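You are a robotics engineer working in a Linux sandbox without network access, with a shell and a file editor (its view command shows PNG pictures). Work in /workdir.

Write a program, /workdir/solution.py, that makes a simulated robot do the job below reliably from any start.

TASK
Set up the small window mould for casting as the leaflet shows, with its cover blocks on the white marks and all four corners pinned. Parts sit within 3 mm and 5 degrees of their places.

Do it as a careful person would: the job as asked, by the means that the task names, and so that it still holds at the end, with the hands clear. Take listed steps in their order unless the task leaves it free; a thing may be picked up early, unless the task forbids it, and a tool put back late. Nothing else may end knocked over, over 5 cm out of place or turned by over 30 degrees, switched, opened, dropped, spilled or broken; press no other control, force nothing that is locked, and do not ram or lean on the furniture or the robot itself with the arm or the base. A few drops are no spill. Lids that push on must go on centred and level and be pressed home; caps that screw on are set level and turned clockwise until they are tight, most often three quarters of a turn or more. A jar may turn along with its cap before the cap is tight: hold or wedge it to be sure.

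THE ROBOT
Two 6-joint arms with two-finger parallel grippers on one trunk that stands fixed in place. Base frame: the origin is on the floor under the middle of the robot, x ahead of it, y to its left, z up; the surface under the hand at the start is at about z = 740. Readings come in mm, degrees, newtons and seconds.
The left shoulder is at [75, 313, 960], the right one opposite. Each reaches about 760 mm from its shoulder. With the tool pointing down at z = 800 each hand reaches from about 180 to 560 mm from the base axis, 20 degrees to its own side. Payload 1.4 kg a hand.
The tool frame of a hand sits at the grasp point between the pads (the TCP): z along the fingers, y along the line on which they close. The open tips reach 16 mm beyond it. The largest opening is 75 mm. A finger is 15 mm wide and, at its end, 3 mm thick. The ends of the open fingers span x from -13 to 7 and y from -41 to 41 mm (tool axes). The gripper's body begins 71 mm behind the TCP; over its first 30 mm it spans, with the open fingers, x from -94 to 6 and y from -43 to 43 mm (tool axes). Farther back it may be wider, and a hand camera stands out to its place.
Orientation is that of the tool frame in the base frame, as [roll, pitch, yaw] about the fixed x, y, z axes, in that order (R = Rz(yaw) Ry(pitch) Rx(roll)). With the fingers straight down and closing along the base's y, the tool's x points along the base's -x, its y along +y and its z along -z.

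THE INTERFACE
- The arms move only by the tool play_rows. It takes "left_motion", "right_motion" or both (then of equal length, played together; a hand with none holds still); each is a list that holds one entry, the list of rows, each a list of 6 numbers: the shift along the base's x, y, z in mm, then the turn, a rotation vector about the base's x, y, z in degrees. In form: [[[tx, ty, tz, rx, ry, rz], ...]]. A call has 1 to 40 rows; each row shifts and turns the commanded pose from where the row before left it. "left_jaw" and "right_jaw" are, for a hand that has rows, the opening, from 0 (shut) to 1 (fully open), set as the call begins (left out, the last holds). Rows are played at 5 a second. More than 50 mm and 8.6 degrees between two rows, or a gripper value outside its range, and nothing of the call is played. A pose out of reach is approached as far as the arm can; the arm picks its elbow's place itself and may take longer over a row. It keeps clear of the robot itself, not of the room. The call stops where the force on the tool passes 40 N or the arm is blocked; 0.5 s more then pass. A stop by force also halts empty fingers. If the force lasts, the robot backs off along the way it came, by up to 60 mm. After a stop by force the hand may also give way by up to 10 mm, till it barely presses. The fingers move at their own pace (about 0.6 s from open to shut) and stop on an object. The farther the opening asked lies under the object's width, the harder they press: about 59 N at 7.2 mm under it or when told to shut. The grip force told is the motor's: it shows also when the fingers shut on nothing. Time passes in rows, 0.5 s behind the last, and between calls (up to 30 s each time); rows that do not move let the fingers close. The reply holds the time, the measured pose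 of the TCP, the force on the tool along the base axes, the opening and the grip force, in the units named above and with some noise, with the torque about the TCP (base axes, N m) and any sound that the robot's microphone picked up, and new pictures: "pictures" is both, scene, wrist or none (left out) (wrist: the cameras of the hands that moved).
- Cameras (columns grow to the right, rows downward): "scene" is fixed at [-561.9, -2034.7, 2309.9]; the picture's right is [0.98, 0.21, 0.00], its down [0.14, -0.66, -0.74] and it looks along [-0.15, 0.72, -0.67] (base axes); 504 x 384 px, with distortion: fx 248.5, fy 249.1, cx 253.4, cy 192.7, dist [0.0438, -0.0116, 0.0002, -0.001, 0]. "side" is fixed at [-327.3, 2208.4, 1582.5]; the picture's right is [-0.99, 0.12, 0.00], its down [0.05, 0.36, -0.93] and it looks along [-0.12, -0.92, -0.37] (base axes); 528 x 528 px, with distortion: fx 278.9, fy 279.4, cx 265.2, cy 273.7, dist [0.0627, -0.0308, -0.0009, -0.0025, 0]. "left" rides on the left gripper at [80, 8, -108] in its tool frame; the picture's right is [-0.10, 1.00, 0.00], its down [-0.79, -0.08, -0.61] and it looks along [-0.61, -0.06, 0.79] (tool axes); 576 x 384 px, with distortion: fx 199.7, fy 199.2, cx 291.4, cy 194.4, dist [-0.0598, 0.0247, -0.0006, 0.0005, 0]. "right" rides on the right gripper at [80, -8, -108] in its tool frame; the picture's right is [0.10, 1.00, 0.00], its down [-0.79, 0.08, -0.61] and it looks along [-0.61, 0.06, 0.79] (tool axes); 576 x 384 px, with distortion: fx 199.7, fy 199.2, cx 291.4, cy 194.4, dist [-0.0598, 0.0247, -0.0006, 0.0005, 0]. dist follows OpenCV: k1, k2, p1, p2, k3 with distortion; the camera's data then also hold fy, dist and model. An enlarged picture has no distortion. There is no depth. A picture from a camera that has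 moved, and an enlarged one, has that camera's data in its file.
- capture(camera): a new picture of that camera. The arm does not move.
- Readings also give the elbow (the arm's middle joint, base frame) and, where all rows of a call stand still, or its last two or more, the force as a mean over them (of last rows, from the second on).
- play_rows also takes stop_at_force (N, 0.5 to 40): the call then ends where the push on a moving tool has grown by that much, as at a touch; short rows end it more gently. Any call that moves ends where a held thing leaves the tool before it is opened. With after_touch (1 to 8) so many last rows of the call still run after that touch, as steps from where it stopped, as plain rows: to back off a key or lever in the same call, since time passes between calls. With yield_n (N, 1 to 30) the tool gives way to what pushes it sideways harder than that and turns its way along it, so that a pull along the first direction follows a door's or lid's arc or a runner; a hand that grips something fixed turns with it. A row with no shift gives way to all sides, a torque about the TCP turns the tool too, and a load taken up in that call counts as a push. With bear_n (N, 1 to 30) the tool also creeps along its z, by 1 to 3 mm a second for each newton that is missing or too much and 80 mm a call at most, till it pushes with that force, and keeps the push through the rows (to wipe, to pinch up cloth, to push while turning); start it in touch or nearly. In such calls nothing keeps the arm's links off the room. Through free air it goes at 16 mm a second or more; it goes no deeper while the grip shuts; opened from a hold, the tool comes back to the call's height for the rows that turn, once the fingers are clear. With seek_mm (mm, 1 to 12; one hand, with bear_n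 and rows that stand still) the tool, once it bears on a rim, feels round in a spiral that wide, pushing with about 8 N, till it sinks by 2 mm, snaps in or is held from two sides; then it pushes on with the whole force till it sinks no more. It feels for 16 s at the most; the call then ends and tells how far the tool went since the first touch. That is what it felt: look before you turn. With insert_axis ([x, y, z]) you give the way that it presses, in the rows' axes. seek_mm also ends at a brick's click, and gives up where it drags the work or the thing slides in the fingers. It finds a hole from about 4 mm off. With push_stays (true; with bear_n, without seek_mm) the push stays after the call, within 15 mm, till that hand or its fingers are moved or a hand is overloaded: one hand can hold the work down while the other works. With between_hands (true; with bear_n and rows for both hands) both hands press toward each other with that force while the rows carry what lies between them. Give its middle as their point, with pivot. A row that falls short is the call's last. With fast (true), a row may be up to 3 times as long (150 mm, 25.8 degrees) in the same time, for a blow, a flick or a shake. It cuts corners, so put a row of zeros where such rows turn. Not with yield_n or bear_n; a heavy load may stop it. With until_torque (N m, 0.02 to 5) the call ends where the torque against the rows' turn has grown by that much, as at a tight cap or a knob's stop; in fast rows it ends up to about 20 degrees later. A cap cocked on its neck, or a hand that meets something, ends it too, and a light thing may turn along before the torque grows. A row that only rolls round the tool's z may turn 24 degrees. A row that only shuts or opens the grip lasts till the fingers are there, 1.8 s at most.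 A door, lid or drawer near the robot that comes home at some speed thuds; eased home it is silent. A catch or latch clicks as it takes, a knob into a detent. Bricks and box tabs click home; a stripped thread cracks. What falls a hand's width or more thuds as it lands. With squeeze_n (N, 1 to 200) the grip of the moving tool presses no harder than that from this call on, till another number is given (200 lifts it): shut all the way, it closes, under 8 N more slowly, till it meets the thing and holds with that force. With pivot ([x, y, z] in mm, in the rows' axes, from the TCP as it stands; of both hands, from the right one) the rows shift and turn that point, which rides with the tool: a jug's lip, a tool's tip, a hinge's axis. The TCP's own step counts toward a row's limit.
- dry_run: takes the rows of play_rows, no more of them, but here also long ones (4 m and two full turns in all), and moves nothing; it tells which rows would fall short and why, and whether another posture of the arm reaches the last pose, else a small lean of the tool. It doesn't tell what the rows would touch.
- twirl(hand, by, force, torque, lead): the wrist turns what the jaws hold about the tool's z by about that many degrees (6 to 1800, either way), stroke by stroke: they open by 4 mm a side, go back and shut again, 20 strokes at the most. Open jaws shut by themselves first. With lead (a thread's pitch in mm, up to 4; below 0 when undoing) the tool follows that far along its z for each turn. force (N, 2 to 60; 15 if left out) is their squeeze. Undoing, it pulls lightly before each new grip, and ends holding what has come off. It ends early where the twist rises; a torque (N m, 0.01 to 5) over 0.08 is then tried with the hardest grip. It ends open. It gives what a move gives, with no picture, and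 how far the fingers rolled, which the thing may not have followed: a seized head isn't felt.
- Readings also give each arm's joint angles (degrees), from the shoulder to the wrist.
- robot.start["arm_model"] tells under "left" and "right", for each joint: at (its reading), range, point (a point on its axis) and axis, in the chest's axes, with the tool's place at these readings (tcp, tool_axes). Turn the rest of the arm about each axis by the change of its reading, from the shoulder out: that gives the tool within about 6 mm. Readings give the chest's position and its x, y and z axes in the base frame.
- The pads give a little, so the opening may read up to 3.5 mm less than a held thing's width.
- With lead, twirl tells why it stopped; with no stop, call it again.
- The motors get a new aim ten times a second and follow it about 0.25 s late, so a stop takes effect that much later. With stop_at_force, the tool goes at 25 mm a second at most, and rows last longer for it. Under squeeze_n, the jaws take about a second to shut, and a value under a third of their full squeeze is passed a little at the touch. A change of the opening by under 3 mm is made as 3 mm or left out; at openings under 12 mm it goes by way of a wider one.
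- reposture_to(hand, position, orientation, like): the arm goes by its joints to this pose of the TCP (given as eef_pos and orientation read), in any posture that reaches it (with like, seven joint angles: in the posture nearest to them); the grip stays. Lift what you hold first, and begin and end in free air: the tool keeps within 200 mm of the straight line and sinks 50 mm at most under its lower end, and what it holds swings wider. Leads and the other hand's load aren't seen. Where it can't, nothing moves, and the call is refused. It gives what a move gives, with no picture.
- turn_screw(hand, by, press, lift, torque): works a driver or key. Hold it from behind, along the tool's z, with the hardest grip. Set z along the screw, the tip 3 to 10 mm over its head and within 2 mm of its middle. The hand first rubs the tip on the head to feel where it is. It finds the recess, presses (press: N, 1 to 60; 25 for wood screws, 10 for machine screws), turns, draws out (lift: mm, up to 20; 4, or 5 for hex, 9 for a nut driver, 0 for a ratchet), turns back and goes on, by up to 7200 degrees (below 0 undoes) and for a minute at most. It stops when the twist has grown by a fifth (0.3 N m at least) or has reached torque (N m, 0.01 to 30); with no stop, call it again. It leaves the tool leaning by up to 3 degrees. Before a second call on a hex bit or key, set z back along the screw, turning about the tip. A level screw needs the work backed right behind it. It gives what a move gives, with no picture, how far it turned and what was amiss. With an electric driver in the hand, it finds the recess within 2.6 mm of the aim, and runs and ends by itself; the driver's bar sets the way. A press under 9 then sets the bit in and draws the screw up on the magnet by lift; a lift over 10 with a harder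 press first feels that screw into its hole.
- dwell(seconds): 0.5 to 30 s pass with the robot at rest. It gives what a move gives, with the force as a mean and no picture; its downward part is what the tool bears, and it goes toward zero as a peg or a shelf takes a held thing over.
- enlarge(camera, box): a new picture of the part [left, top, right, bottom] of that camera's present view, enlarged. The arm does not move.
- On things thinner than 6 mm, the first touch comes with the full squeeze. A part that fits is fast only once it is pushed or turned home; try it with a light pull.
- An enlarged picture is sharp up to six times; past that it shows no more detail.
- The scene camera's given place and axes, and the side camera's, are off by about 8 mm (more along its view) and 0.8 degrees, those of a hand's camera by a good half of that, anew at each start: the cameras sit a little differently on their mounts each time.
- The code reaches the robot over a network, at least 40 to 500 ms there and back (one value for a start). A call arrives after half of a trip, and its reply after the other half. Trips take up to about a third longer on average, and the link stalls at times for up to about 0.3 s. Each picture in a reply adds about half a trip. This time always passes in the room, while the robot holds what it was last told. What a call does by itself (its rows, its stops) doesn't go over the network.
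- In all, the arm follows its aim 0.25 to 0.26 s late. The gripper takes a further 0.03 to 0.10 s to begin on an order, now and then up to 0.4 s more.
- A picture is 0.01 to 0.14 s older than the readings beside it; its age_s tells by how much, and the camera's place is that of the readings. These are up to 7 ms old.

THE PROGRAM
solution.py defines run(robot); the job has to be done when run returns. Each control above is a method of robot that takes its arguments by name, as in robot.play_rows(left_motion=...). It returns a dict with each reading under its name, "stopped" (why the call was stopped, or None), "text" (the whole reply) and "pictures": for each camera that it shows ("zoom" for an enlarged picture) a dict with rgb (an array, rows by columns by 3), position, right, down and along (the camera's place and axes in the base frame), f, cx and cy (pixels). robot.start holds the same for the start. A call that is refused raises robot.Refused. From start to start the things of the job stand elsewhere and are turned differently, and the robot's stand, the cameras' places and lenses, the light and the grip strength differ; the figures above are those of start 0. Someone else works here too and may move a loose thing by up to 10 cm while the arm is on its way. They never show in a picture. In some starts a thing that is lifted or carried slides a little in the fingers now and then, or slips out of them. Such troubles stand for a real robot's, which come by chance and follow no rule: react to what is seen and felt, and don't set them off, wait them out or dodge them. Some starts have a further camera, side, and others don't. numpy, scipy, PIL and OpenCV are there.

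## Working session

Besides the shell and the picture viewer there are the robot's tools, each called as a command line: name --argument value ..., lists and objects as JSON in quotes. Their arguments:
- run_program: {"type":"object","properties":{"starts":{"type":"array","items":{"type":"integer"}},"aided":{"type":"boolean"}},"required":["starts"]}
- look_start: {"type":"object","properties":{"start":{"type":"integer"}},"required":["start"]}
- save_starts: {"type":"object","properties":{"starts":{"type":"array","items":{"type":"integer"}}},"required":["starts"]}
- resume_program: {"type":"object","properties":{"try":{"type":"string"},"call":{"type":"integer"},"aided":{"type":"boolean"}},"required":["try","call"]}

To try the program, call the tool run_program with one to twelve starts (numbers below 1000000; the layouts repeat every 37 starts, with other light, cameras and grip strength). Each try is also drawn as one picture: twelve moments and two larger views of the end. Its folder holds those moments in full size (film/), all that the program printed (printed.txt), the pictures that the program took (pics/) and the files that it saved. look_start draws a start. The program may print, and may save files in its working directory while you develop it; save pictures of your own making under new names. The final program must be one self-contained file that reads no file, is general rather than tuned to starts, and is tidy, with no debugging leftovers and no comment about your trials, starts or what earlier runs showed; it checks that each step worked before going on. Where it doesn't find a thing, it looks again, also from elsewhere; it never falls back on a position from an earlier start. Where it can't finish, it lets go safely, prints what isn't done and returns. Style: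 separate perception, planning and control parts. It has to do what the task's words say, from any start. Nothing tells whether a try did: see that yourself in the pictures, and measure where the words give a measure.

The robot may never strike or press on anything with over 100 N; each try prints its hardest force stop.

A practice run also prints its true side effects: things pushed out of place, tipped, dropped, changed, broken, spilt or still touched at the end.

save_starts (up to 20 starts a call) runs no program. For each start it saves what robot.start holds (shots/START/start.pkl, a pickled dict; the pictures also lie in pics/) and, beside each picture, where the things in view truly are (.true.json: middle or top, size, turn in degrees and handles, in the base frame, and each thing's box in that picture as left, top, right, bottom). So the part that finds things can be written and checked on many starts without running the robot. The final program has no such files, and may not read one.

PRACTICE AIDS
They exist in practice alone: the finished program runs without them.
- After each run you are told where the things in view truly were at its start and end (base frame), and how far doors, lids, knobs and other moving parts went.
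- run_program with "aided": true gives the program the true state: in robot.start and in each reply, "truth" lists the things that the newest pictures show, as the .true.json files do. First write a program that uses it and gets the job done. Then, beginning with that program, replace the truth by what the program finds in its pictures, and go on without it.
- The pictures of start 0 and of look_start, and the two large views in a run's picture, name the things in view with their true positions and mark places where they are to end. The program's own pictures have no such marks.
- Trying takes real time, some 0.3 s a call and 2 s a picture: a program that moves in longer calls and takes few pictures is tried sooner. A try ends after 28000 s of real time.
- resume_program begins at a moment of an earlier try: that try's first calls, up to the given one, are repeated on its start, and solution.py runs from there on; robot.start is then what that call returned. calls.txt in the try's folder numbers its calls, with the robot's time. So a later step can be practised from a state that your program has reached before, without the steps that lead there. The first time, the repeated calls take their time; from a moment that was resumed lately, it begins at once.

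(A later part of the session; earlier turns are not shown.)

run_program --starts '[20,24,25,27,1,15,19,32]' --aided true

```text
start 20: the program ran to its end; ended at 3432 s after 1053 calls; force stops 0; side effects: none; picture: runs/046_start20/film.png
truly, at the start (base frame, mm): cover block middle [531.0, -278.0, 748.0], turned 170.0 degrees; cover block middle [662.0, -12.0, 748.0], turned 97.0 degrees; cover block middle [529.0, -200.0, 748.0], turned 178.0 degrees; short grille bar middle [329.0, -96.0, 762.0], turned 0.0 degrees; short grille bar middle [329.0, -134.0, 762.0], turned 0.0 degrees; short grille bar middle [330.0, -172.0, 762.0], turned 0.0 degrees; short grille bar middle [330.0, -210.0, 762.0], turned 0.0 degrees; ribbed rod middle [330.0, -248.0, 759.0], turned 0.0 degrees; ribbed rod middle [330.0, -286.0, 759.0], turned 0.0 degrees; core frame middle [603.0, 163.0, 749.0], turned -85.0 degrees; long mould wall middle [333.0, 511.0, 765.0], turned -2.0 degrees; long mould wall middle [345.0, 568.0, 765.0], turned 0.0 degrees; short mould wall middle [297.0, 385.0, 767.0], turned 6.0 degrees; short mould wall middle [321.0, 445.0, 767.0], turned 1.0 degrees; corner pin middle [302.0, 655.0, 749.0], turned 27.0 degrees; corner pin middle [684.0, 419.0, 749.0], turned 154.0 degrees
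truly, at the end (base frame, mm): cover block middle [237.0, 51.0, 753.0], turned 90.0 degrees; short grille bar middle [329.0, 84.0, 770.0], turned 0.0 degrees; short grille bar middle [328.0, 216.0, 770.0], turned 0.0 degrees; short grille bar middle [330.0, 171.0, 770.0], turned 0.0 degrees; short grille bar middle [330.0, 128.0, 770.0], turned 0.0 degrees; ribbed rod middle [237.0, 150.0, 758.0], turned 90.0 degrees; ribbed rod middle [423.0, 149.0, 758.0], turned -90.0 degrees; core frame middle [329.0, 150.0, 786.0], turned -90.0 degrees; long mould wall middle [204.0, 150.0, 770.0], turned 90.0 degrees; long mould wall middle [457.0, 150.0, 770.0], turned -90.0 degrees; short mould wall middle [331.0, 313.0, 772.0], turned 0.0 degrees; short mould wall middle [330.0, -13.0, 772.0], turned -180.0 degrees; corner pin middle [202.0, -14.0, 791.0], turned -69.0 degrees; corner pin middle [459.0, -14.0, 791.0], turned 122.0 degrees; bar rest middle [330.0, -191.0, 751.0], turned -90.0 degrees; pin block middle [540.0, 415.0, 757.0], turned -90.0 degrees
STATE 1052 cpu 328
calls 1053 t 3432.2 cpu 324 placed 19
wall {'reposture_to': 1, 'nreposture_to': 2, 'play_rows': 1487, 'nplay_rows': 747, 'play_rowsP': 192, 'nplay_rowsP': 171, 'enlarge': 91, 'nenlarge': 133}

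start 24: the program ran to its end; ended at 3176 s after 1035 calls; force stops 0; side effects: none; picture: runs/046_start24/film.png
truly, at the start (base frame, mm): cover block middle [560.0, -72.0, 748.0], turned -10.0 degrees; cover block middle [559.0, -236.0, 748.0], turned 158.0 degrees; cover block middle [721.0, -147.0, 748.0], turned 45.0 degrees; cover block middle [656.0, -96.0, 748.0], turned 148.0 degrees; short grille bar middle [377.0, -142.0, 762.0], turned 7.0 degrees; short grille bar middle [381.0, -179.0, 762.0], turned 7.0 degrees; short grille bar middle [386.0, -217.0, 762.0], turned 7.0 degrees; short grille bar middle [391.0, -255.0, 762.0], turned 7.0 degrees; ribbed rod middle [396.0, -292.0, 759.0], turned 7.0 degrees; ribbed rod middle [400.0, -330.0, 759.0], turned 7.0 degrees; core frame middle [623.0, 93.0, 749.0], turned -92.0 degrees; long mould wall middle [375.0, 457.0, 765.0], turned 0.0 degrees; long mould wall middle [511.0, 558.0, 765.0], turned -18.0 degrees; short mould wall middle [351.0, 341.0, 767.0], turned -1.0 degrees; short mould wall middle [349.0, 403.0, 767.0], turned -4.0 degrees; corner pin middle [527.0, 359.0, 749.0], turned 1.0 degrees
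truly, at the end (base frame, mm): cover block middle [473.0, 201.0, 753.0], turned -90.0 degrees; short grille bar middle [378.0, 35.0, 770.0], turned 0.0 degrees; short grille bar middle [380.0, 166.0, 770.0], turned 0.0 degrees; ribbed rod middle [472.0, 100.0, 758.0], turned 90.0 degrees; core frame middle [380.0, 100.0, 786.0], turned -90.0 degrees; long mould wall middle [253.0, 100.0, 770.0], turned 90.0 degrees; long mould wall middle [506.0, 100.0, 770.0], turned -90.0 degrees; short mould wall middle [379.0, -63.0, 772.0], turned -180.0 degrees; short mould wall middle [380.0, 263.0, 772.0], turned 0.0 degrees; corner pin middle [508.0, 263.0, 791.0], turned 0.0 degrees; bar rest middle [389.0, -237.0, 751.0], turned -83.0 degrees
STATE 1034 cpu 376
calls 1035 t 3176.3 cpu 373 placed 19
wall {'reposture_to': 1, 'nreposture_to': 2, 'play_rows': 1462, 'nplay_rows': 714, 'play_rowsP': 187, 'nplay_rowsP': 177, 'enlarge': 81, 'nenlarge': 142}

start 25: the program ran to its end; ended at 60 s after 22 calls; force stops 0; side effects: none; picture: runs/046_start25/film.png
truly, at the start (base frame, mm): cover block middle [620.0, -332.0, 748.0], turned -112.0 degrees; cover block middle [524.0, -275.0, 748.0], turned -93.0 degrees; cover block middle [625.0, -283.0, 748.0], turned 143.0 degrees; cover block middle [545.0, -384.0, 748.0], turned -103.0 degrees; short grille bar middle [364.0, -171.0, 762.0], turned -12.0 degrees; short grille bar middle [356.0, -208.0, 762.0], turned -12.0 degrees; short grille bar middle [348.0, -246.0, 762.0], turned -12.0 degrees; short grille bar middle [341.0, -283.0, 762.0], turned -12.0 degrees; ribbed rod middle [333.0, -320.0, 759.0], turned -12.0 degrees; ribbed rod middle [325.0, -357.0, 759.0], turned -12.0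 degrees; core frame middle [641.0, 84.0, 749.0], turned -97.0 degrees; long mould wall middle [391.0, 450.0, 765.0], turned 0.0 degrees; long mould wall middle [451.0, 583.0, 765.0], turned 14.0 degrees; short mould wall middle [347.0, 337.0, 767.0], turned 6.0 degrees; short mould wall middle [370.0, 398.0, 767.0], turned 0.0 degrees; corner pin middle [731.0, 347.0, 749.0], turned 47.0 degrees
truly, at the end (base frame, mm): cover block middle [620.0, -332.0, 748.0], turned -112.0 degrees; cover block middle [524.0, -275.0, 748.0], turned -93.0 degrees; cover block middle [625.0, -283.0, 748.0], turned 143.0 degrees; cover block middle [545.0, -384.0, 748.0], turned -103.0 degrees; short grille bar middle [364.0, -171.0, 762.0], turned -12.0 degrees; short grille bar middle [356.0, -208.0, 762.0], turned -12.0 degrees; short grille bar middle [348.0, -246.0, 762.0], turned -12.0 degrees; short grille bar middle [341.0, -283.0, 762.0], turned -12.0 degrees; ribbed rod middle [333.0, -320.0, 759.0], turned -12.0 degrees; ribbed rod middle [325.0, -357.0, 759.0], turned -12.0 degrees; core frame middle [641.0, 84.0, 749.0], turned -97.0 degrees; long mould wall middle [391.0, 450.0, 765.0], turned 0.0 degrees; long mould wall middle [451.0, 583.0, 765.0], turned 14.0 degrees; short mould wall middle [347.0, 337.0, 767.0], turned 6.0 degrees; short mould wall middle [370.0, 398.0, 767.0], turned 0.0 degrees; corner pin middle [731.0, 347.0, 749.0], turned 47.0 degrees
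Not done: nothing is set up, as the mould is nowhere to be seen
calls 22 t 59.4 cpu 6 placed 0
wall {'reposture_to': 1, 'nreposture_to': 2, 'play_rows': 11, 'nplay_rows': 12, 'play_rowsP': 8, 'nplay_rowsP': 8}

start 27: the program ran to its end; ended at 5495 s after 1813 calls; force stops 0; side effects: none; picture: runs/046_start27/film.png
truly, at the start (base frame, mm): cover block middle [455.0, -200.0, 748.0], turned 107.0 degrees; cover block middle [364.0, -462.0, 748.0], turned 131.0 degrees; cover block middle [655.0, -122.0, 748.0], turned -146.0 degrees; cover block middle [576.0, -222.0, 748.0], turned 6.0 degrees; short grille bar middle [305.0, -177.0, 762.0], turned -9.0 degrees; short grille bar middle [299.0, -214.0, 762.0], turned -9.0 degrees; short grille bar middle [294.0, -252.0, 762.0], turned -9.0 degrees; short grille bar middle [288.0, -289.0, 762.0], turned -9.0 degrees; ribbed rod middle [282.0, -327.0, 759.0], turned -9.0 degrees; ribbed rod middle [277.0, -365.0, 759.0], turned -9.0 degrees; core frame middle [632.0, 48.0, 749.0], turned -86.0 degrees; long mould wall middle [365.0, 426.0, 765.0], turned 4.0 degrees; long mould wall middle [423.0, 509.0, 765.0], turned 6.0 degrees; short mould wall middle [333.0, 284.0, 767.0], turned -3.0 degrees; short mould wall middle [365.0, 335.0, 767.0], turned 0.0 degrees; corner pin middle [683.0, 424.0, 749.0], turned 76.0 degrees
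truly, at the end (base frame, mm): short grille bar middle [379.0, 73.0, 770.0], turned 0.0 degrees; short grille bar middle [380.0, 28.0, 770.0], turned 0.0 degrees; short grille bar middle [380.0, 116.0, 770.0], turned 0.0 degrees; short grille bar middle [379.0, -15.0, 770.0], turned 0.0 degrees; ribbed rod middle [473.0, 50.0, 758.0], turned 90.0 degrees; core frame middle [380.0, 50.0, 786.0], turned -90.0 degrees; long mould wall middle [507.0, 50.0, 770.0], turned -90.0 degrees; long mould wall middle [253.0, 49.0, 770.0], turned 90.0 degrees; short mould wall middle [380.0, -114.0, 772.0], turned -180.0 degrees; short mould wall middle [379.0, 213.0, 772.0], turned 0.0 degrees; corner pin middle [507.0, 214.0, 791.0], turned -13.0 degrees; corner pin middle [507.0, -114.0, 791.0], turned 52.0 degrees; corner pin middle [252.0, 214.0, 791.0], turned 30.0 degrees; bar rest middle [291.0, -271.0, 751.0], turned -99.0 degrees
STATE 1812 cpu 788
calls 1813 t 5494.6 cpu 784 placed 19
wall {'reposture_to': 1, 'nreposture_to': 4, 'play_rows': 2264, 'nplay_rows': 1231, 'play_rowsP': 289, 'nplay_rowsP': 303, 'enlarge': 128, 'nenlarge': 275}

start 1: the program ran to its end; ended at 4897 s after 1492 calls; force stops 0; side effects: none; picture: runs/046_start1/film.png
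truly, at the start (base frame, mm): cover block middle [678.0, -461.0, 748.0], turned -5.0 degrees; cover block middle [683.0, -297.0, 748.0], turned 129.0 degrees; cover block middle [349.0, -489.0, 748.0], turned 24.0 degrees; cover block middle [539.0, -485.0, 748.0], turned -106.0 degrees; short grille bar middle [458.0, -226.0, 762.0], turned 7.0 degrees; short grille bar middle [462.0, -264.0, 762.0], turned 7.0 degrees; short grille bar middle [467.0, -302.0, 762.0], turned 7.0 degrees; short grille bar middle [471.0, -339.0, 762.0], turned 7.0 degrees; ribbed rod middle [476.0, -377.0, 759.0], turned 7.0 degrees; ribbed rod middle [481.0, -415.0, 759.0], turned 7.0 degrees; core frame middle [695.0, -17.0, 749.0], turned -100.0 degrees; long mould wall middle [486.0, 350.0, 765.0], turned -3.0 degrees; long mould wall middle [494.0, 476.0, 765.0], turned 176.0 degrees; short mould wall middle [417.0, 220.0, 767.0], turned 1.0 degrees; short mould wall middle [434.0, 287.0, 767.0], turned -2.0 degrees; corner pin middle [618.0, 241.0, 767.0], turned -163.0 degrees
truly, at the end (base frame, mm): cover block middle [338.0, -100.0, 753.0], turned 90.0 degrees; cover block middle [337.0, 100.0, 753.0], turned -90.0 degrees; cover block middle [522.0, 100.0, 753.0], turned 90.0 degrees; short grille bar middle [430.0, 67.0, 770.0], turned 0.0 degrees; short grille bar middle [431.0, 22.0, 770.0], turned 0.0 degrees; short grille bar middle [431.0, -66.0, 770.0], turned 0.0 degrees; short grille bar middle [432.0, -22.0, 770.0], turned 0.0 degrees; ribbed rod middle [522.0, 0.0, 758.0], turned 90.0 degrees; ribbed rod middle [337.0, -1.0, 758.0], turned -90.0 degrees; core frame middle [430.0, 0.0, 786.0], turned -90.0 degrees; long mould wall middle [556.0, 0.0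, 770.0], turned -90.0 degrees; long mould wall middle [304.0, 0.0, 770.0], turned 90.0 degrees; short mould wall middle [431.0, -162.0, 772.0], turned 180.0 degrees; short mould wall middle [430.0, 162.0, 772.0], turned 0.0 degrees; corner pin middle [303.0, -163.0, 791.0], turned 141.0 degrees; corner pin middle [303.0, 164.0, 791.0], turned 130.0 degrees
STATE 1491 cpu 702
calls 1492 t 4897.1 cpu 699 placed 19
wall {'reposture_to': 1, 'nreposture_to': 3, 'play_rows': 2031, 'nplay_rows': 1011, 'play_rowsP': 264, 'nplay_rowsP': 263, 'enlarge': 115, 'nenlarge': 215}

start 15: the program ran to its end; ended at 5641 s after 1720 calls; force stops 0; side effects: none; picture: runs/046_start15/film.png
truly, at the start (base frame, mm): cover block middle [590.0, -358.0, 748.0], turned 36.0 degrees; cover block middle [665.0, -143.0, 748.0], turned -67.0 degrees; cover block middle [746.0, -129.0, 748.0], turned 93.0 degrees; cover block middle [720.0, -242.0, 748.0], turned 18.0 degrees; short grille bar middle [412.0, -159.0, 762.0], turned -8.0 degrees; short grille bar middle [406.0, -197.0, 762.0], turned -8.0 degrees; short grille bar middle [401.0, -234.0, 762.0], turned -8.0 degrees; short grille bar middle [396.0, -272.0, 762.0], turned -8.0 degrees; ribbed rod middle [390.0, -309.0, 759.0], turned -8.0 degrees; ribbed rod middle [385.0, -347.0, 759.0], turned -8.0 degrees; core frame middle [703.0, 76.0, 749.0], turned -90.0 degrees; long mould wall middle [493.0, 452.0, 765.0], turned 1.0 degrees; long mould wall middle [445.0, 559.0, 765.0], turned -3.0 degrees; short mould wall middle [394.0, 332.0, 767.0], turned -7.0 degrees; short mould wall middle [408.0, 396.0, 767.0], turned -1.0 degrees; corner pin middle [772.0, 396.0, 749.0], turned -97.0 degrees
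truly, at the end (base frame, mm): cover block middle [523.0, 201.0, 753.0], turned 89.0 degrees; cover block middle [337.0, 1.0, 753.0], turned -90.0 degrees; cover block middle [338.0, 201.0, 753.0], turned 90.0 degrees; short grille bar middle [429.0, 166.0, 770.0], turned 0.0 degrees; short grille bar middle [430.0, 33.0, 770.0], turned 0.0 degrees; short grille bar middle [429.0, 77.0, 770.0], turned 0.0 degrees; short grille bar middle [430.0, 121.0, 770.0], turned 0.0 degrees; ribbed rod middle [337.0, 100.0, 758.0], turned 90.0 degrees; ribbed rod middle [522.0, 100.0, 758.0], turned -91.0 degrees; core frame middle [430.0, 100.0, 786.0], turned -90.0 degrees; long mould wall middle [304.0, 99.0, 770.0], turned 90.0 degrees; long mould wall middle [557.0, 100.0, 770.0], turned -90.0 degrees; short mould wall middle [430.0, -64.0, 772.0], turned -179.0 degrees; short mould wall middle [430.0, 263.0, 772.0], turned 0.0 degrees; corner pin middle [558.0, -64.0, 791.0], turned -98.0 degrees; corner pin middle [302.0, -65.0, 791.0], turned 124.0 degrees
STATE 1719 cpu 922
calls 1720 t 5641.4 cpu 919 placed 19
wall {'reposture_to': 1, 'nreposture_to': 3, 'play_rows': 2281, 'nplay_rows': 1141, 'play_rowsP': 312, 'nplay_rowsP': 326, 'enlarge': 118, 'nenlarge': 250}

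start 19: the program ran to its end; ended at 3250 s after 955 calls; force stops 0; side effects: none; picture: runs/046_start19/film.png
truly, at the start (base frame, mm): cover block middle [516.0, -423.0, 748.0], turned 2.0 degrees; cover block middle [357.0, -372.0, 748.0], turned -59.0 degrees; cover block middle [680.0, -167.0, 748.0], turned 15.0 degrees; cover block middle [558.0, -141.0, 748.0], turned -37.0 degrees; short grille bar middle [397.0, -125.0, 762.0], turned 2.0 degrees; short grille bar middle [399.0, -163.0, 762.0], turned 2.0 degrees; short grille bar middle [401.0, -201.0, 762.0], turned 2.0 degrees; short grille bar middle [402.0, -239.0, 762.0], turned 2.0 degrees; ribbed rod middle [404.0, -277.0, 759.0], turned 2.0 degrees; ribbed rod middle [406.0, -315.0, 759.0], turned 2.0 degrees; core frame middle [685.0, 100.0, 749.0], turned -90.0 degrees; long mould wall middle [421.0, 455.0, 765.0], turned -1.0 degrees; long mould wall middle [472.0, 618.0, 765.0], turned -178.0 degrees; short mould wall middle [400.0, 334.0, 767.0], turned -1.0 degrees; short mould wall middle [403.0, 389.0, 767.0], turned -3.0 degrees; corner pin middle [658.0, 264.0, 749.0], turned 160.0 degrees
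truly, at the end (base frame, mm): cover block middle [339.0, 200.0, 753.0], turned 90.0 degrees; cover block middle [338.0, 0.0, 753.0], turned 90.0 degrees; cover block middle [524.0, -1.0, 753.0], turned -90.0 degrees; short grille bar middle [428.0, 34.0, 770.0], turned 0.0 degrees; short grille bar middle [430.0, 167.0, 770.0], turned 0.0 degrees; short grille bar middle [429.0, 123.0, 770.0], turned 0.0 degrees; short grille bar middle [430.0, 78.0, 770.0], turned 0.0 degrees; ribbed rod middle [524.0, 100.0, 758.0], turned -90.0 degrees; core frame middle [430.0, 100.0, 786.0], turned -90.0 degrees; long mould wall middle [557.0, 100.0, 770.0], turned -90.0 degrees; long mould wall middle [304.0, 100.0, 770.0], turned 90.0 degrees; short mould wall middle [430.0, -62.0, 772.0], turned 180.0 degrees; short mould wall middle [430.0, 264.0, 772.0], turned 0.0 degrees; corner pin middle [302.0, 265.0, 791.0], turned 61.0 degrees; corner pin middle [558.0, -64.0, 791.0], turned 12.0 degrees; corner pin middle [558.0, 265.0, 791.0], turned 15.0 degrees
STATE 954 cpu 368
calls 955 t 3249.7 cpu 364 placed 19
wall {'reposture_to': 1, 'nreposture_to': 2, 'play_rows': 1410, 'nplay_rows': 656, 'play_rowsP': 190, 'nplay_rowsP': 168, 'enlarge': 83, 'nenlarge': 129}

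start 32: the program ran to its end; ended at 5420 s after 1670 calls; force stops 0; side effects: none; picture: runs/046_start32/film.png
truly, at the start (base frame, mm): cover block middle [716.0, -173.0, 748.0], turned -123.0 degrees; cover block middle [430.0, -498.0, 748.0], turned -10.0 degrees; cover block middle [631.0, -521.0, 748.0], turned 142.0 degrees; cover block middle [697.0, -367.0, 748.0], turned -22.0 degrees; short grille bar middle [465.0, -243.0, 762.0], turned -3.0 degrees; short grille bar middle [463.0, -281.0, 762.0], turned -3.0 degrees; short grille bar middle [461.0, -319.0, 762.0], turned -3.0 degrees; short grille bar middle [459.0, -357.0, 762.0], turned -3.0 degrees; ribbed rod middle [457.0, -395.0, 759.0], turned -3.0 degrees; ribbed rod middle [455.0, -433.0, 759.0], turned -3.0 degrees; core frame middle [710.0, 9.0, 749.0], turned -90.0 degrees; long mould wall middle [434.0, 353.0, 765.0], turned 2.0 degrees; long mould wall middle [501.0, 508.0, 765.0], turned -176.0 degrees; short mould wall middle [424.0, 233.0, 767.0], turned 4.0 degrees; short mould wall middle [409.0, 290.0, 767.0], turned 2.0 degrees; corner pin middle [652.0, 343.0, 749.0], turned -115.0 degrees
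truly, at the end (base frame, mm): cover block middle [337.0, 101.0, 753.0], turned -90.0 degrees; cover block middle [523.0, 99.0, 753.0], turned 90.0 degrees; cover block middle [523.0, -98.0, 753.0], turned 90.0 degrees; short grille bar middle [429.0, 22.0, 770.0], turned 0.0 degrees; short grille bar middle [429.0, -66.0, 770.0], turned 0.0 degrees; short grille bar middle [430.0, 66.0, 770.0], turned -180.0 degrees; short grille bar middle [431.0, -22.0, 770.0], turned 0.0 degrees; ribbed rod middle [337.0, 1.0, 758.0], turned -90.0 degrees; ribbed rod middle [523.0, -1.0, 758.0], turned 90.0 degrees; core frame middle [429.0, 0.0, 786.0], turned -90.0 degrees; long mould wall middle [556.0, -1.0, 770.0], turned -90.0 degrees; long mould wall middle [303.0, -1.0, 770.0], turned 90.0 degrees; short mould wall middle [429.0, 163.0, 772.0], turned 0.0 degrees; short mould wall middle [429.0, -164.0, 772.0], turned 180.0 degrees; corner pin middle [557.0, -165.0, 791.0], turned 72.0 degrees; corner pin middle [730.0, 193.0, 749.0], turned -12.0 degrees
EXC RuntimeError('dev limit') ['run:2917', 'run:2793', 'finish:2778', 'work:2748']
calls 1670 t 5419.2 cpu 924 placed 16
wall {'reposture_to': 6, 'nreposture_to': 9, 'play_rows': 2320, 'nplay_rows': 1123, 'play_rowsP': 284, 'nplay_rowsP': 287, 'enlarge': 123, 'nenlarge': 251}
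```

```bash
cd /workdir && cat dev/s.py && cat runs/046_start25/log.txt && cat src/k_scout.py
```

```text
# compact summary of logs: python dev/s.py RUN [starts...]   (K=kind filter)
import sys,glob,re,os
run=sys.argv[1]; K=os.environ.get('K','')
for d in sorted(glob.glob(f'runs/{run}_start*'),key=lambda d:int(d.split('start')[1])):
    if sys.argv[2:] and d.split('start')[1] not in sys.argv[2:]: continue
    out=[]; cur=None; err=''
    for l in open(d+'/log.txt'):
        l=l.rstrip(); c=lambda s:re.sub(r'\s+',' ',s).replace('[ ','[').replace(' ]',']').replace('. ',' ').replace('.]',']').replace('.,',',')
        if l.startswith('MOVE'):
            m=re.match(r'MOVE (\d+) (\w+) (\w+) (\w)\w+ risk(\S+) (\[.*?\]) lean(\d+) -> (\[.*?\]) lean(\d+) (\w+).*askew(\d)',l)
            out.append(f"{m[1]} {m[3] if m[3]!='wall' else m[2]} {m[4]}{m[5]}{'*'*int(m[11])} {c(m[6])}{m[7]}>{c(m[8])}{m[9]}{'' if m[10]=='goal' else ' '+c(l[m.start(10):].split(' grip')[0])}")
        elif l.startswith('      measure'): err=c(l[l.find(' err'):]).split(' yaw')[0] if ' err' in l else ''
        elif l.startswith('  lower'):
            if 'False' in l: out[-1]+=' F'+c(l.split('False ')[1]).rsplit(' ',3)[0]+']'
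        elif l.startswith('  CHECK') and not out[-1][0].isdigit(): out.append('  '+c(l))
        elif l.startswith('  CHECK'): out[-1]+=' ok' if float(c(l).split('[')[-1].split()[0])<2 and float(c(l).split()[-1][:-1])<3 else ' OFF'+c(l.split('off ')[1])+err
        elif l.startswith('  stock'):
            if 'SHORT' in l or out: out.append('  '+c(l)[:90])
        elif l.startswith(('    ','STATE','  picked')): pass
        elif l.startswith(('wall {','STOP','RECOVER')): pass
        else: out.append('  '+c(l)[:200])
    if K: out=[o for o in out if o.startswith(' ') or any(k in o.split()[1] for k in K.split(','))]
    if os.environ.get('B'): out=[o for o in out if not(o.endswith(' ok') and ' F[' not in o)]
    print('==',d.split('_')[1]); print('\n'.join(out))
Not done: nothing is set up, as the mould is nowhere to be seen
calls 22 t 59.4 cpu 6 placed 0
wall {'reposture_to': 1, 'nreposture_to': 2, 'play_rows': 11, 'nplay_rows': 12, 'play_rowsP': 8, 'nplay_rowsP': 8}

# ============================================================================ the job: getting about and looking

class Missing(Trouble):
    """A thing is not where it was thought to be."""

    def __init__(self, thing):
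        super().__init__(f'a {thing.kind.name} is not where it was')
        self.thing = thing


class Scout:
    """Keeps the picture of the room, moves the hands through it and looks around."""

    ABOVE_ALL = 75.0

    def __init__(self, robot):
        self.hands = [Hand(robot, side) for side in SIDES]
        self.rng = np.random.default_rng(0)
        self.trunk, self.mould, self.is_bare = Thing(TRUNK, np.eye(4)), None, None
        self.things, self.phantoms, self.floor = [self.trunk], [], self.ABOVE_ALL
        self.set_world(flat(400, 50, 745))

    def set_world(self, origin):
        for hand in self.hands:
            hand.model.robot_place = inv(origin) @ hand.model.robot_place
        self.trunk.pose = inv(origin) @ self.trunk.pose

    @property
    def screens(self):
        return [(TRUNK.shape, self.trunk.pose, 8)]

    def other(self, hand):
        return self.hands[hand is self.hands[0]]

    def room(self, hand, skip=None, others_q=None):
        """What the hand has to keep clear of, with the other arm where it is or at the given joint readings."""
        other = self.other(hand)
        boxes = [(t.pose, t.kind.boxes) for t in self.things if t not in (hand.held, skip)]
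        return Room(boxes + arm_boxes(other.model, other.q if others_q is None else others_q), self.floor)

    def balls(self, hand):
        balls = hand_balls(hand.opening)
        return np.vstack([balls, held_balls(hand.held.kind, hand.grip)]) if hand.held else balls

    def go(self, hand, goal, rest=3):
        """Takes the hand, with what it holds, to the goal's joint readings."""
        hand.nudge = np.eye(4)
        if np.abs(goal - hand.q).max() > 0.3:
            route = plan_route(hand, self.room(hand), self.balls(hand), goal, self.rng)
            if route is None:
                raise Trouble(f'the {hand.side} hand finds no free way')
            hand.travel(*route, rest=rest)

    def park(self, hand):
        if np.abs(hand.q - PARKED).max() > 6:
            self.go(hand, PARKED)

    def take_turn(self, hand):
        """Makes way for this hand."""
        self.park(self.other(hand))
        hand.nudge = np.eye(4)

    def look(self, hand, focus=()):
        """A Shot; if it shows the mould, the camera's place is measured on it and the arm's model learns."""
        shot, other = hand.shoot(focus), self.other(hand)
        shot.add_hand(inv(shot.camera) @ other.tool, other.opening)
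        shot.fixed = fix_camera(shot, self.things)
        if shot.fixed:
            hand.model.learn(hand.q, hand.load(hand.q), shot.camera, shot.cov)
            hand.believe(shot.camera)
        return shot

    def start_up(self):
        """Finds the mould, calibrates both arms on it and takes stock of the bench."""
        for hand in self.hands:
            hand.resync()
            hand.set_jaw(4)
        shots = {}
        for hand in self.hands:
            self.take_turn(hand)
            self.meet_mould(hand)
            shots[hand] = list(self.calibrate(hand))[2:]
        (read_a, true_a), (read_b, true_b) = (hand.model.anchor() for hand in self.hands)
        turn = rot('z', np.degrees(np.arctan2(*(true_b - true_a)[1::-1]) - np.arctan2(*(read_b - read_a)[1::-1])))
        self.trunk.pose = frame(turn, (true_a + true_b - turn @ (read_a + read_b)) / 2)
        chart = self.survey(shots)
        for kind in (LONG_WALL, SHORT_WALL, FRAME, PIN_BLOCK, RACK, BAR, ROD, PIN, BLOCK):
            self.things += find_things(chart, kind, self.things, self.missing(kind))
        self.floor, self.is_bare = TABLE, chart.bareness()
        for holder in 2 * self.all_of(PIN_BLOCK):
            if self.missing(PIN):
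                self.search_near(Thing(PIN, holder.pose))

    def meet_mould(self, hand):
        """Finds the mould with a camera whose place is still known only roughly."""
        middle = np.array([(x, y, 0.0) for x in (-60, 0, 60) for y in (-80, 0, 80)])
        room = self.room(hand)
        for attempt in range(8):
            poses = viewpoints(hand, room, middle * (1 + attempt / 3), (330, 420), self.rng, 60 + 500 // (1 + attempt) ** 2, 60)
            worth = view_worth(poses @ hand.model.seat, middle * 1.8, self.screens).sum(1)
            self.go(hand, hand.joints(poses[np.argmax(worth + 3 * -poses[:, 2, 2])]))
            shot = hand.shoot()
            pose = find_mould(shot)
            if pose is not None:
                if self.mould is None:
                    self.set_world(flat(*pose[:2, 3], 0, yaw_of(pose)))
                    self.mould = Thing(MOULD, np.eye(4))
                    self.things += [self.mould, Thing(BENCH_BACK, np.eye(4))]
                return hand.model.learn(hand.q, 0.0, inv(pose) @ shot.camera, np.diag([0.5, 0.5, 0.5, 0.15, 0.15, 0.15]) ** 2)
        raise Trouble('the mould is nowhere to be seen')

    def calibrate(self, hand, views=9):
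        """Looks at the mould from the postures about which the arm's model is the least sure."""
        for _ in range(2 * views):
            done = len(hand.model.sightings)
            if done >= views:
                return
            poses = viewpoints(hand, self.room(hand), MOULD_FEATURES, (200, 380), self.rng, 500, 50 if done < 4 else 25)
            poses = poses[np.argsort(-view_worth(poses @ hand.model.seat, MOULD_FEATURES, self.screens).sum(1).clip(0, 4.5), kind='stable')[:25]]
            qs = hand.joints(poses)
            unsure = np.array([np.sqrt(np.diag(hand.model.camera_spread(q)) @ (1, 1, 1, 9, 9, 9)) for q in qs])
            self.go(hand, qs[np.argmin(np.abs(unsure - 14))])
            shot = self.look(hand)
            if shot.fixed:
                yield shot
        if len(hand.model.sightings) < 5:
            raise Trouble(f'the {hand.side} camera does not make out the mould')

    def best_view(self, hand, cells, wanted, taken, screens):
        """(worth, pose) of the viewpoint that shows the most of the wanted cells, away from the cameras taken so far."""
        targets = cells[self.rng.choice(len(cells), 200, p=wanted / wanted.sum())]
        poses = viewpoints(hand, self.room(hand), targets, (260, 400), self.rng, 400)
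        if not len(poses):
            return 0.0, None
        cameras, share = poses @ hand.model.seat, 1 / (1 + np.abs(hand.joints(poses) - hand.q).max(1) / 400)
        for camera in taken:
            share *= np.minimum(0.5 + norm(cameras[:, :3, 3] - camera[:3, 3], axis=1) / 300, 1)
        best = np.argsort(-share * (view_worth(cameras, cells, self.screens) @ wanted))[:60 if screens else 1]
        worth = share[best] * (view_worth(cameras[best], cells, self.screens + screens) @ wanted)
        return worth.max(), poses[best[np.argmax(worth)]]

    def sweep(self, hand, cells, wanted, views, enough=3.0):
        """Shots that cover the wanted cells; what they show is struck off."""
        self.take_turn(hand)
        screens, taken = [(t.kind.shape, t.pose, 0) for t in self.things if t.kind in (LONG_WALL, SHORT_WALL, PIN_BLOCK)], []
        for _ in range(views):
            worth, pose = self.best_view(hand, cells, wanted, taken, screens)
            if worth < enough:
                return
            self.go(hand, hand.joints(pose))
            shot = self.look(hand)
            taken.append(shot.camera)
            wanted *= 1 - 0.8 * view_worth(shot.camera[None], cells, self.screens)[0] * shot.shows(cells, self.things)
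            yield shot

    def paint(self, hand, shots):
        """Tells the shots what the bench's wood looks like to this hand's camera."""
        hand.wood += [tones for tones in (wood_tones(shot, self.things) for shot in shots) if tones is not None]
        for shot in shots:
            shot.wood = np.median(hand.wood, axis=0)
        return shots

    def surface(self):
        """Places all over the bench, just above whatever is known to be there."""
        return np.c_[BENCH[:, :2], ground_map(self.things)(BENCH[:, :2]) + 6]

    def survey(self, earlier, cells=OFF_MOULD):
        """A Chart of these cells of the bench, from new shots and each hand's earlier ones."""
        shots = []
        for hand, side in zip(self.hands[::-1], (-1, 1)):
            wanted = (side * BENCH[:, 1] > -40) * cells * 1.0
            shots += self.paint(hand, earlier.get(hand, []) + list(self.sweep(hand, self.surface(), wanted, 8)))
        return Chart(shots, self.things)

    def all_of(self, kind):
        return [thing for thing in self.things if thing.kind is kind]

    def open_goals(self, kind):
        return [goal for goal in kind.goals if not any(thing.goal is goal for thing in self.things)]

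    def missing(self, kind):
        return max(len(kind.goals), 1) - len(self.all_of(kind))

    def nearest_hands(self, place):
        return sorted(self.hands, key=lambda hand: norm(place - hand.model.anchor()[1]))

    def look_at(self, hand, thing, cov=None, distances=(230, 350), least=20.0):
        """A Shot with close-ups of the thing's features, from where the hand sees them best; None if it can't.

        Views across the direction in which the thing's place is known worst, by its covariance, are preferred.
        """
        other, room = self.other(hand), self.room(hand)
        poses = viewpoints(hand, room, thing.centre[None], distances, self.rng, 1200, least)
        if other.held:
            side = np.sign(hand.model.anchor()[1][1] - other.model.anchor()[1][1])
            nearest = (side * carry(other.tool, [(0, 0, 0), (-44, 0, -166)])[:, 1]).max()
            poses = poses[side * poses[:, 1, 3] > nearest + 130]
        if not len(poses):
            return None
        poses = poses[:150]
        cameras, groups = poses @ hand.model.seat, [group[::len(group) // 4 + 1] for group in thing.features]
        screens = self.screens + [(shape, other.tool, 8) for shape in (PALM, *FINGERS.values())]
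        near = [(t.kind.shape, t.pose, -0.5) for t in self.things if t is self.mould
                or (t is not thing and t.kind in (FRAME, LONG_WALL, SHORT_WALL) and distances_between(t, thing).min() < 30)]
        shown = np.array([view_worth(cameras, group, screens + near).mean(1) for group in groups])
        worth = shown.min(0) + shown.mean(0) + 0.5 * view_worth(cameras, MOULD_FEATURES, screens).mean(1)
        if cov is not None:
            worth *= 1.3 - (unit(cameras[:, :3, 3] - thing.centre) @ np.linalg.eigh(cov[:3, :3])[1][:, -1]) ** 2
        self.go(hand, hand.joints(poses[np.argmax(worth / (1 + np.abs(hand.joints(poses) - hand.q).max(1) / 600))]))
        return self.look(hand, thing.features)

    def sight(self, shot, thing, cov, starts=None, least=0.45):
        """Measures the thing in a shot, as far as that shows it. Returns its covariance.

        The thing counts as missing unless the `least` share of its edges is found.
        """
        if shot is None or shot.shows(carry(thing.pose, thing.kind.outline), self.things, thing).mean() < 0.06:
            return cov
        before = thing.pose, shot.camera
        fit, cov = measure(shot, thing, self.things, cov, starts)
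        if fit.support < least - 0.1 * thing.kind.shape.endless:
            thing.pose, shot.camera = before
            raise Missing(thing)
        return cov

    def identify(self, thing):
        """Makes sure, by close looks, that a thing which may have tumbled is there, and how it lies."""
        cov, looks = loose_spread(thing), 0
        for hand in self.nearest_hands(thing.centre):
            self.take_turn(hand)
            for _ in range(2 - looks):
                shot = self.look_at(hand, thing, cov)
                if shot:
                    wide = cov + 0.1 * loose_spread(thing)
                    cov, looks = self.sight(shot, thing, wide, tumbled_poses(thing), least=0.55), looks + 1
            if looks == 2:
                break
        if thing.kind.small and not is_standing_pin(thing):
            bed_down(thing, cov, ground_map([other for other in self.things if other is not thing]))

    def recover(self, chart, kind):
        """Takes up the missing things of a kind that the chart shows, however they lie. Tells whether there were any."""
        known = len(self.things)
        for thing in find_things(chart, kind, self.things, self.missing(kind) + 2, fallen=True, phantoms=self.phantoms):
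            if self.missing(kind):
                with contextlib.suppress(Missing):
                    self.things.append(thing)
                    self.identify(thing)
                    if is_possible(thing, self.things[:-1], strict=False):
                        continue
                self.phantoms.append(self.things.pop())
        return len(self.things) > known

    def search_near(self, last):
        """Looks for a thing around the place where it was last."""
        kind, place, shots = last.kind, last.centre[:2], []
        near = norm(BENCH[:, :2] - place, axis=1) < 110 + kind.radius
        for hand in self.nearest_hands(last.centre) if near.any() else ():
            fresh = self.paint(hand, list(self.sweep(hand, self.surface()[near], np.ones(near.sum()), 4, enough=1.0)))
            shots += fresh
            if fresh and self.recover(Chart(shots, self.things, place - 150 - kind.radius, place + 150 + kind.radius), kind):
                return
```

```bash
cd /workdir && export OMP_NUM_THREADS=1 && for s in 20 24 27 1 15 19 32; do echo == $s; grep -v -E '^( |STATE|MOVE|wall|calls)' runs/046_start$s/log.txt | cut -c1-150 | sed -E 's/[0-9]+(\.[0-9]+)?/N/g; s/\[.*//' | sort | uniq -c | sort -rn | head -12; done
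```

```text
== 20
      4 REVIEW N cover block True 
      2 a grille bar is off its place
      1 a ribbed rod is off its place
      1 a cover block is off its place
== 24
      4 REVIEW N cover block True 
      1 a grille bar is off its place
      1 a cover block is off its place
      1 RECOVER N 
== 27
      9 REVIEW N cover block True 
      3 REVIEW N grille bar True 
      2 the left arm stopped: stopped in row N (left hand): the held thing left the tool; the commanded pose is now the measured one
      2 a ribbed rod is off its place
      2 a grille bar is off its place
      2 STOP N stopped in row N (left hand): the held thing left the tool; the commanded pose is now the measured one
      2 REVIEW N cover block False 
      2 RECOVER N 
      1 a short wall is off its place
      1 a ribbed rod is not where it was
      1 REVIEW N ribbed rod True 
== 1
      6 REVIEW N cover block True 
      5 RECOVER N 
      4 REVIEW N grille bar True 
      2 a corner pin is not where it was
      1 the left arm stopped: stopped in row N (left hand): the held thing left the tool; the commanded pose is now the measured one
      1 a short wall is off its place
      1 a ribbed rod is off its place
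      1 a grille bar is off its place
      1 a cover block is off its place
      1 STOP N stopped in row N (left hand): the held thing left the tool; the commanded pose is now the measured one
      1 REVIEW N ribbed rod True 
      1 REVIEW N corner pin True 
== 15
     10 RECOVER N 
      6 REVIEW N cover block True 
      1 the left hand finds no free way
      1 the left arm stopped: stopped in row N (left hand): the held thing left the tool; the commanded pose is now the measured one
      1 a cover block is off its place
      1 a corner pin is not where it was
      1 STOP N stopped in row N (left hand): the held thing left the tool; the commanded pose is now the measured one
      1 REVIEW N cover block False 
== 19
      4 REVIEW N cover block True 
      2 RECOVER N 
      1 a cover block has slid too far in the fingers
== 32
     10 REVIEW N cover block True 
      9 RECOVER N 
      6 the left arm stopped: stopped in row N (left hand): the arm was blocked; the commanded pose is now the measured one
      6 STOP N stopped in row N (left hand): the arm was blocked; the commanded pose is now the measured one
      5 REVIEW N ribbed rod True 
      1 the left arm stopped: stopped in row N (left hand): the held thing left the tool; the commanded pose is now the measured one
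      1 no ribbed rod can be taken to its place
      1 a ribbed rod is off its place
      1 a grille bar is off its place
      1 STOP N stopped in row N (left hand): the held thing left the tool; the commanded pose is now the measured one
      1 REVIEW N ribbed rod False 
      1 EXC RuntimeError('dev limit') 
```

```bash
cd /workdir && export OMP_NUM_THREADS=1 && ls runs/046_start25/pics | head -30; cat dev/v3.py; grep -n "def find_mould" -A48 src/f_shots.py
```

```text
000_left.json
000_left.png
000_right.json
000_right.png
000_scene.json
000_scene.png
000_side.json
000_side.png
009_left.json
009_left.png
012_left.json
012_left.png
015_left.json
015_left.png
018_left.json
018_left.png
021_left.json
021_left.png
023_left.json
023_left.png
026_left.json
026_left.png
029_left.json
029_left.png
import sys; sys.path.insert(0,'dev')
from lib import *
ims=[]; W=int(os.environ.get('W',432))
for a in sys.argv[1:]:
    if a.startswith('runs/'): S,D=load2(a)
    else:
        n,_,k=a.partition(':'); L=show_measure(S[int(n)]); L=[L[int(c)] for c in k] if k else L
        ims+=[cv2.resize(i,(W,W*2//3),interpolation=cv2.INTER_AREA) for i in L]
grid(ims,int(os.environ.get('C',3)))
116:def find_mould(shot):
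117-    """The mould's pose, from pairs of white marks checked by its edges, or None."""
118-    marks, guesses = white_marks(shot, 0.0)[:5], []
119-    for (a, b), (i, j) in itertools.product(itertools.combinations(marks, 2), itertools.permutations(range(4), 2)):
120-        span = MARKS[j] - MARKS[i]
121-        if i < 2 and abs(norm(b - a) / norm(span) - 1) < 0.13:
122-            yaw = np.degrees(np.arctan2(*(b - a)[::-1]) - np.arctan2(*span[::-1]))
123-            pose = flat(*((a + b) / 2 - rot('z', yaw)[:2, :2] @ (MARKS[i] + MARKS[j]) / 2), 0, wrap(yaw, 180))
124-            places = carry(pose, np.c_[MARKS, np.zeros(4)])[:, :2]
125-            guesses.append((sum(max(0, 1 - norm(places - mark, axis=1).min() / 35) for mark in marks), pose))
126-    for _, pose in sorted(guesses, key=lambda guess: -guess[0])[:8]:
127-        for spread in ([8, 8, 10, 2.5, 2.5, 3], [3, 3, 4, 1, 1, 1]):
128-            seen = inv(shot.camera) @ pose
129-            fit = Fit(shot.sights(MOULD.shape, lambda x: seen @ twist(x), shot.hands, gap=4), spread_of(spread))
130-            pose = pose @ twist(fit.x)
131-        if fit.support > 0.62 and fit.count > 150:
132-            return pose
133-    return None
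134-
135-
136-def fix_camera(shot, things, widen=2.0):
137-    """Measures the camera's place against the mould and the parts that are in it. Tells whether that worked."""
138-    marks = [t for t in things if t.kind is MOULD or (t.goal is not None and t.kind in (FRAME, LONG_WALL, SHORT_WALL))]
139-    cov = shot.cov * widen ** 2
140-    for _ in range(2 if np.sqrt(np.trace(cov[:3, :3])) > 12 else 1):
141-        back = inv(shot.camera)
142-        sights = [sight for t in marks for sight in shot.sights(
143-            t.kind.shape, lambda x, seen=back @ t.pose: inv(twist(x)) @ seen, shot.blockers(things, t), gap=4)]
144-        fit = Fit(sights, cov)
145-        if fit.count < 80 or fit.support < 0.45:
146-            return False
147-        shot.camera, shot.cov = shot.camera @ twist(fit.x), fit.cov
148-        cov = np.diag([2, 2, 2, 0.6, 0.6, 0.6]) ** 2
149-    return True
150-
151-
152-def nudged(pose, centre, x):
153-    """The pose, shifted and turned about the centre by a twist along the world's axes."""
154-    return shift(*centre) @ twist(x) @ shift(*-centre) @ pose
155-
156-
157-def is_standing_pin(thing):
158-    return thing.kind is PIN and lean_of(thing.pose) < 20
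159-
160-
161-def spread_of(sigmas, axes=np.eye(3)):
162-    """The covariance of a twist along the world's axes, from standard deviations along other axes."""
163-    root = np.kron(np.eye(2), axes) * (np.array(sigmas) + 0.01)
164-    return root @ root.T
```

```bash
cd /workdir && export OMP_NUM_THREADS=1 && python dev/s.py 046 32 | cut -c1-170
```

```text
== start32
75 block r9.8 [-1 -499]0>[-17 1]0 stage ok
100 block l4.4 [-17 2]6>[92 100]6 ok
138 block r10.5 [200 -520]36>[12 12]36 stage ok
161 block r4.5 [12 11]6>[92 -100]6 ok
195 block r11.1 [266 -368]42>[3 2]42 stage ok
218 block r4.8 [4 3]24>[-92 -100]24 ok
   IDENT 247 cover block at [285 -173 3] z-axis [0 -0 1] err[-1.2 0.3 0.5] yaw-0 tilt0
251 rod r7.7 [25 -433]17>[290 -279]32 RAKE cover block [285 -173] by [-93 23]
   IDENT 286 ribbed rod at [24 -433 13] z-axis [0 0.3 1] err[-0.2 0.9 -0.6] yaw-0 tilt14
   stock cover block [((199.0), (-155.0), (0.92), (0.83))] FALLEN
   IDENT 300 cover block at [199 -155 3] z-axis [0 0 1] err[-0.1 0.2 0.5] yaw-0 tilt0
300 block r6.6 [199 -155]24>[-92 100]24 ok
326 rod r30.5 [27 -397]0>[-30 22]0 stage OFF[-3.4 0.3 0] [3.4 0.6] err[0.6 0.3 -0.7]
  REVIEW 353 cover block True [-0.7 0.7 -0] [1 0.5]
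   IDENT 359 corner pin at [339 196 4] z-axis [0.2 1 -0] err[-0 -0 -0.1] yaw84 tilt91
363 rod l26.9 [-34 22]17>[323 295]44 RAKE corner pin [339 196] by [-37 -17]
   IDENT 400 ribbed rod at [-35 21 22] z-axis [-0 0.3 1] err[-0.1 0 -0.8] yaw0 tilt0
   stock corner pin [((300.0), (202.0), (0.79), (0.72))] FALLEN
   IDENT 414 corner pin at [302 202 4] z-axis [0.3 1 -0] err[-0.7 -1 -0.1] yaw30 tilt91
   IDENT 420 corner pin at [302 203 4] z-axis [0.3 1 -0] err[-0.4 -0 -0.1] yaw-86 tilt91
424 rod l4.3 [-35 21]0>[-92 0]0 ok
  REVIEW 447 cover block True [-0.2 0.7 -0] [0.7 0.7]
  REVIEW 451 cover block True [0.1 -1 -0.1] [1 0.5]
461 rod r4.9 [27 -433]28>[92 0]24 OFF[-0.4 -3.1 0.2] [3.1 0.6] err[0.1 -0.1 0.7]
  a ribbed rod is off its place
492 rod l5.2 [92 -3]24>[92 0]24 ok
  REVIEW 520 cover block True [0.4 1.6 0] [1.6 0.3]
  REVIEW 524 cover block True [0.1 -0.9 -0] [0.9 0.8]
533 bar r3.9 [30 -321]0>[0 66]15 ok
561 bar r3.9 [35 -245]16>[0 22]6 ok
591 bar r3.9 [29 -359]0>[0 -22]0 ok
620 bar r3.9 [34 -284]0>[0 -66]0 ok
651 frame l13.2 [279 8]42>[279 8]42 DRAG to [251 9] turn -8
   IDENT 672 core frame at [254 13 5] z-axis [0 0 1] err[-0.3 0.1 -0.4] yaw-1 tilt0
676 frame l8.2 [254 13]42>[0 0]42 ok
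702 long l3.7 [3 346]36>[118 0]36 ok
733 long l3.3 [71 517]6>[-118 0]6 F[3.7 -3.3 16.2] ok
779 short l8.0 [-21 285]0>[-181 103]0 stage ok
807 short r3.2 [-181 104]6>[-0 -158]6 ok
839 short l3.2 [-6 227]1>[0 158]0 F[0.3 -1.3 4.5] ok
881 pin l14.1 [213 346]28>[-66 383]28 stage OFF[4.1 0.9 0.1] [4.1 1.1] err[0.4 0.6 0.1]
905 pin l6.7 [-61 384]35>[128 -164]56 ok
934 pin l15.8 [199 170]25>[105 217]20 stage OFF[3 -1.8 0.1] [3.2 1.2] err[-192 12.3 0.1]
956 pin l7.4 [108 215]35>[-128 -164]56 F[-0.7 0.5 0.9]
  the left arm stopped: stopped in row 16 (left hand): the arm was blocked; the commanded pose is now the measured one
   IDENT 1015 corner pin at [107 216 4] z-axis [0 1 -0] err[0.2 0.2 -0.1] yaw-70 tilt91
  REVIEW 1019 cover block True [0.1 -1 -0] [1 0.9]
  REVIEW 1024 ribbed rod True [-0 0.6 -0] [0.6 0]
1024 pin l8.9 [107 216]34>[-128 -164]56
  the left arm stopped: stopped in row 12 (left hand): the held thing left the tool; the commanded pose is now the measured one
   stock corner pin [((110.0), (219.0), (0.94), (0.93))] FALLEN
   IDENT 1050 corner pin at [110 219 4] z-axis [-0 1 -0] err[-190 15.7 -0.1] yaw-81 tilt91
  REVIEW 1059 ribbed rod False [-5.9 2.5 -0] [3.9 0.1]
1064 frame l9.8 [-1 -0]0>[-122 368]0 stage ok
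1090 bar l10.5 [1 22]0>[-174 11]0 stage OFF[-0.5 2 0] [2 0] err[-0.1 -0.2 0]
1119 bar r10.8 [-0 -66]0>[-147 -239]0 stage ok
1145 bar l11.2 [1 -23]15>[-28 214]0 stage OFF[-2.1 0.6 0] [2.1 0.1] err[1 0.2 0]
1172 bar l11.2 [-0 66]6>[147 347]6 stage OFF[-3 -1.4 -0] [2 0.5] err[-2.8 -1.2 -0]
  no ribbed rod can be taken to its place
   stock ribbed rod [((93.0), (-1.0), (0.95), (0.47))] FALLEN
   IDENT 1218 ribbed rod at [92 -1 15] z-axis [-0 -0 1] err[-0.7 -0.1 1.6] yaw-0 tilt5
1223 bar l4.5 [-177 13]0>[0 22]0 ok
1253 bar r4.5 [-148 -240]0>[0 -66]0 ok
1280 bar l4.8 [-30 214]0>[0 -22]15 ok
1312 bar l4.6 [144 346]0>[0 66]0 OFF[2.1 -0.5 0] [2.1 0.1] err[0.1 -0.5 -0.6]
  a grille bar is off its place
1342 bar r3.9 [2 66]16>[0 66]16 ok
1373 frame l4.0 [-122 369]0>[0 0]0 ok
1397 pin l10.4 [110 219]34>[-128 -164]56 F[-1.2 0.6 1.5]
  the left arm stopped: stopped in row 16 (left hand): the arm was blocked; the commanded pose is now the measured one
   IDENT 1444 corner pin at [110 219 4] z-axis [-0 1 -0] err[-190.1 16.2 -0.1] yaw-39 tilt91
  REVIEW 1448 cover block True [0 -0.6 0] [0.6 0.6]
  REVIEW 1453 ribbed rod True [0 0.7 -0] [0.7 0]
1453 pin l11.9 [110 219]34>[-128 -164]56 F[-0.4 0.7 1.5]
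  the left arm stopped: stopped in row 16 (left hand): the arm was blocked; the commanded pose is now the measured one
   IDENT 1498 corner pin at [109 220 4] z-axis [-0 1 -0] err[-0.3 0.3 -0.1] yaw25 tilt91
  REVIEW 1502 cover block True [0.1 -0.7 0.1] [0.8 0.6]
  REVIEW 1511 ribbed rod True [0 0.3 0.1] [0.3 0]
1511 pin l13.4 [109 220]34>[-128 -164]56 F[-1.2 1.1 1.5]
  the left arm stopped: stopped in row 16 (left hand): the arm was blocked; the commanded pose is now the measured one
   IDENT 1554 corner pin at [109 219 4] z-axis [-0 1 -0] err[-17.7 374.1 -42.1] yaw65 tilt0
  REVIEW 1558 cover block True [-0.1 -1 0.1] [1.1 0.7]
  REVIEW 1567 ribbed rod True [0 0.5 0.1] [0.5 0]
1567 pin l14.9 [109 219]34>[-128 -164]56 F[-1.2 -0 1.9]
  the left arm stopped: stopped in row 16 (left hand): the arm was blocked; the commanded pose is now the measured one
   IDENT 1612 corner pin at [110 219 4] z-axis [-0 1 -0] err[-190.1 16 -0.1] yaw42 tilt91
  REVIEW 1616 cover block True [0.1 -0.9 0.1] [0.9 0.1]
  REVIEW 1625 ribbed rod True [-0 0.5 0.2] [0.6 0]
1625 pin l16.4 [110 219]34>[-128 -164]56 F[-1 0.3 2.1]
  the left arm stopped: stopped in row 16 (left hand): the arm was blocked; the commanded pose is now the measured one
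   IDENT 1670 corner pin at [110 219 4] z-axis [-0 1 -0] err[-16.8 373.9 -42.1] yaw-37 tilt0
  EXC RuntimeError('dev limit') ['run:2917', 'run:2793', 'finish:2778', 'work:2748']
  calls 1670 t 5419.2 cpu 924 placed 16
```

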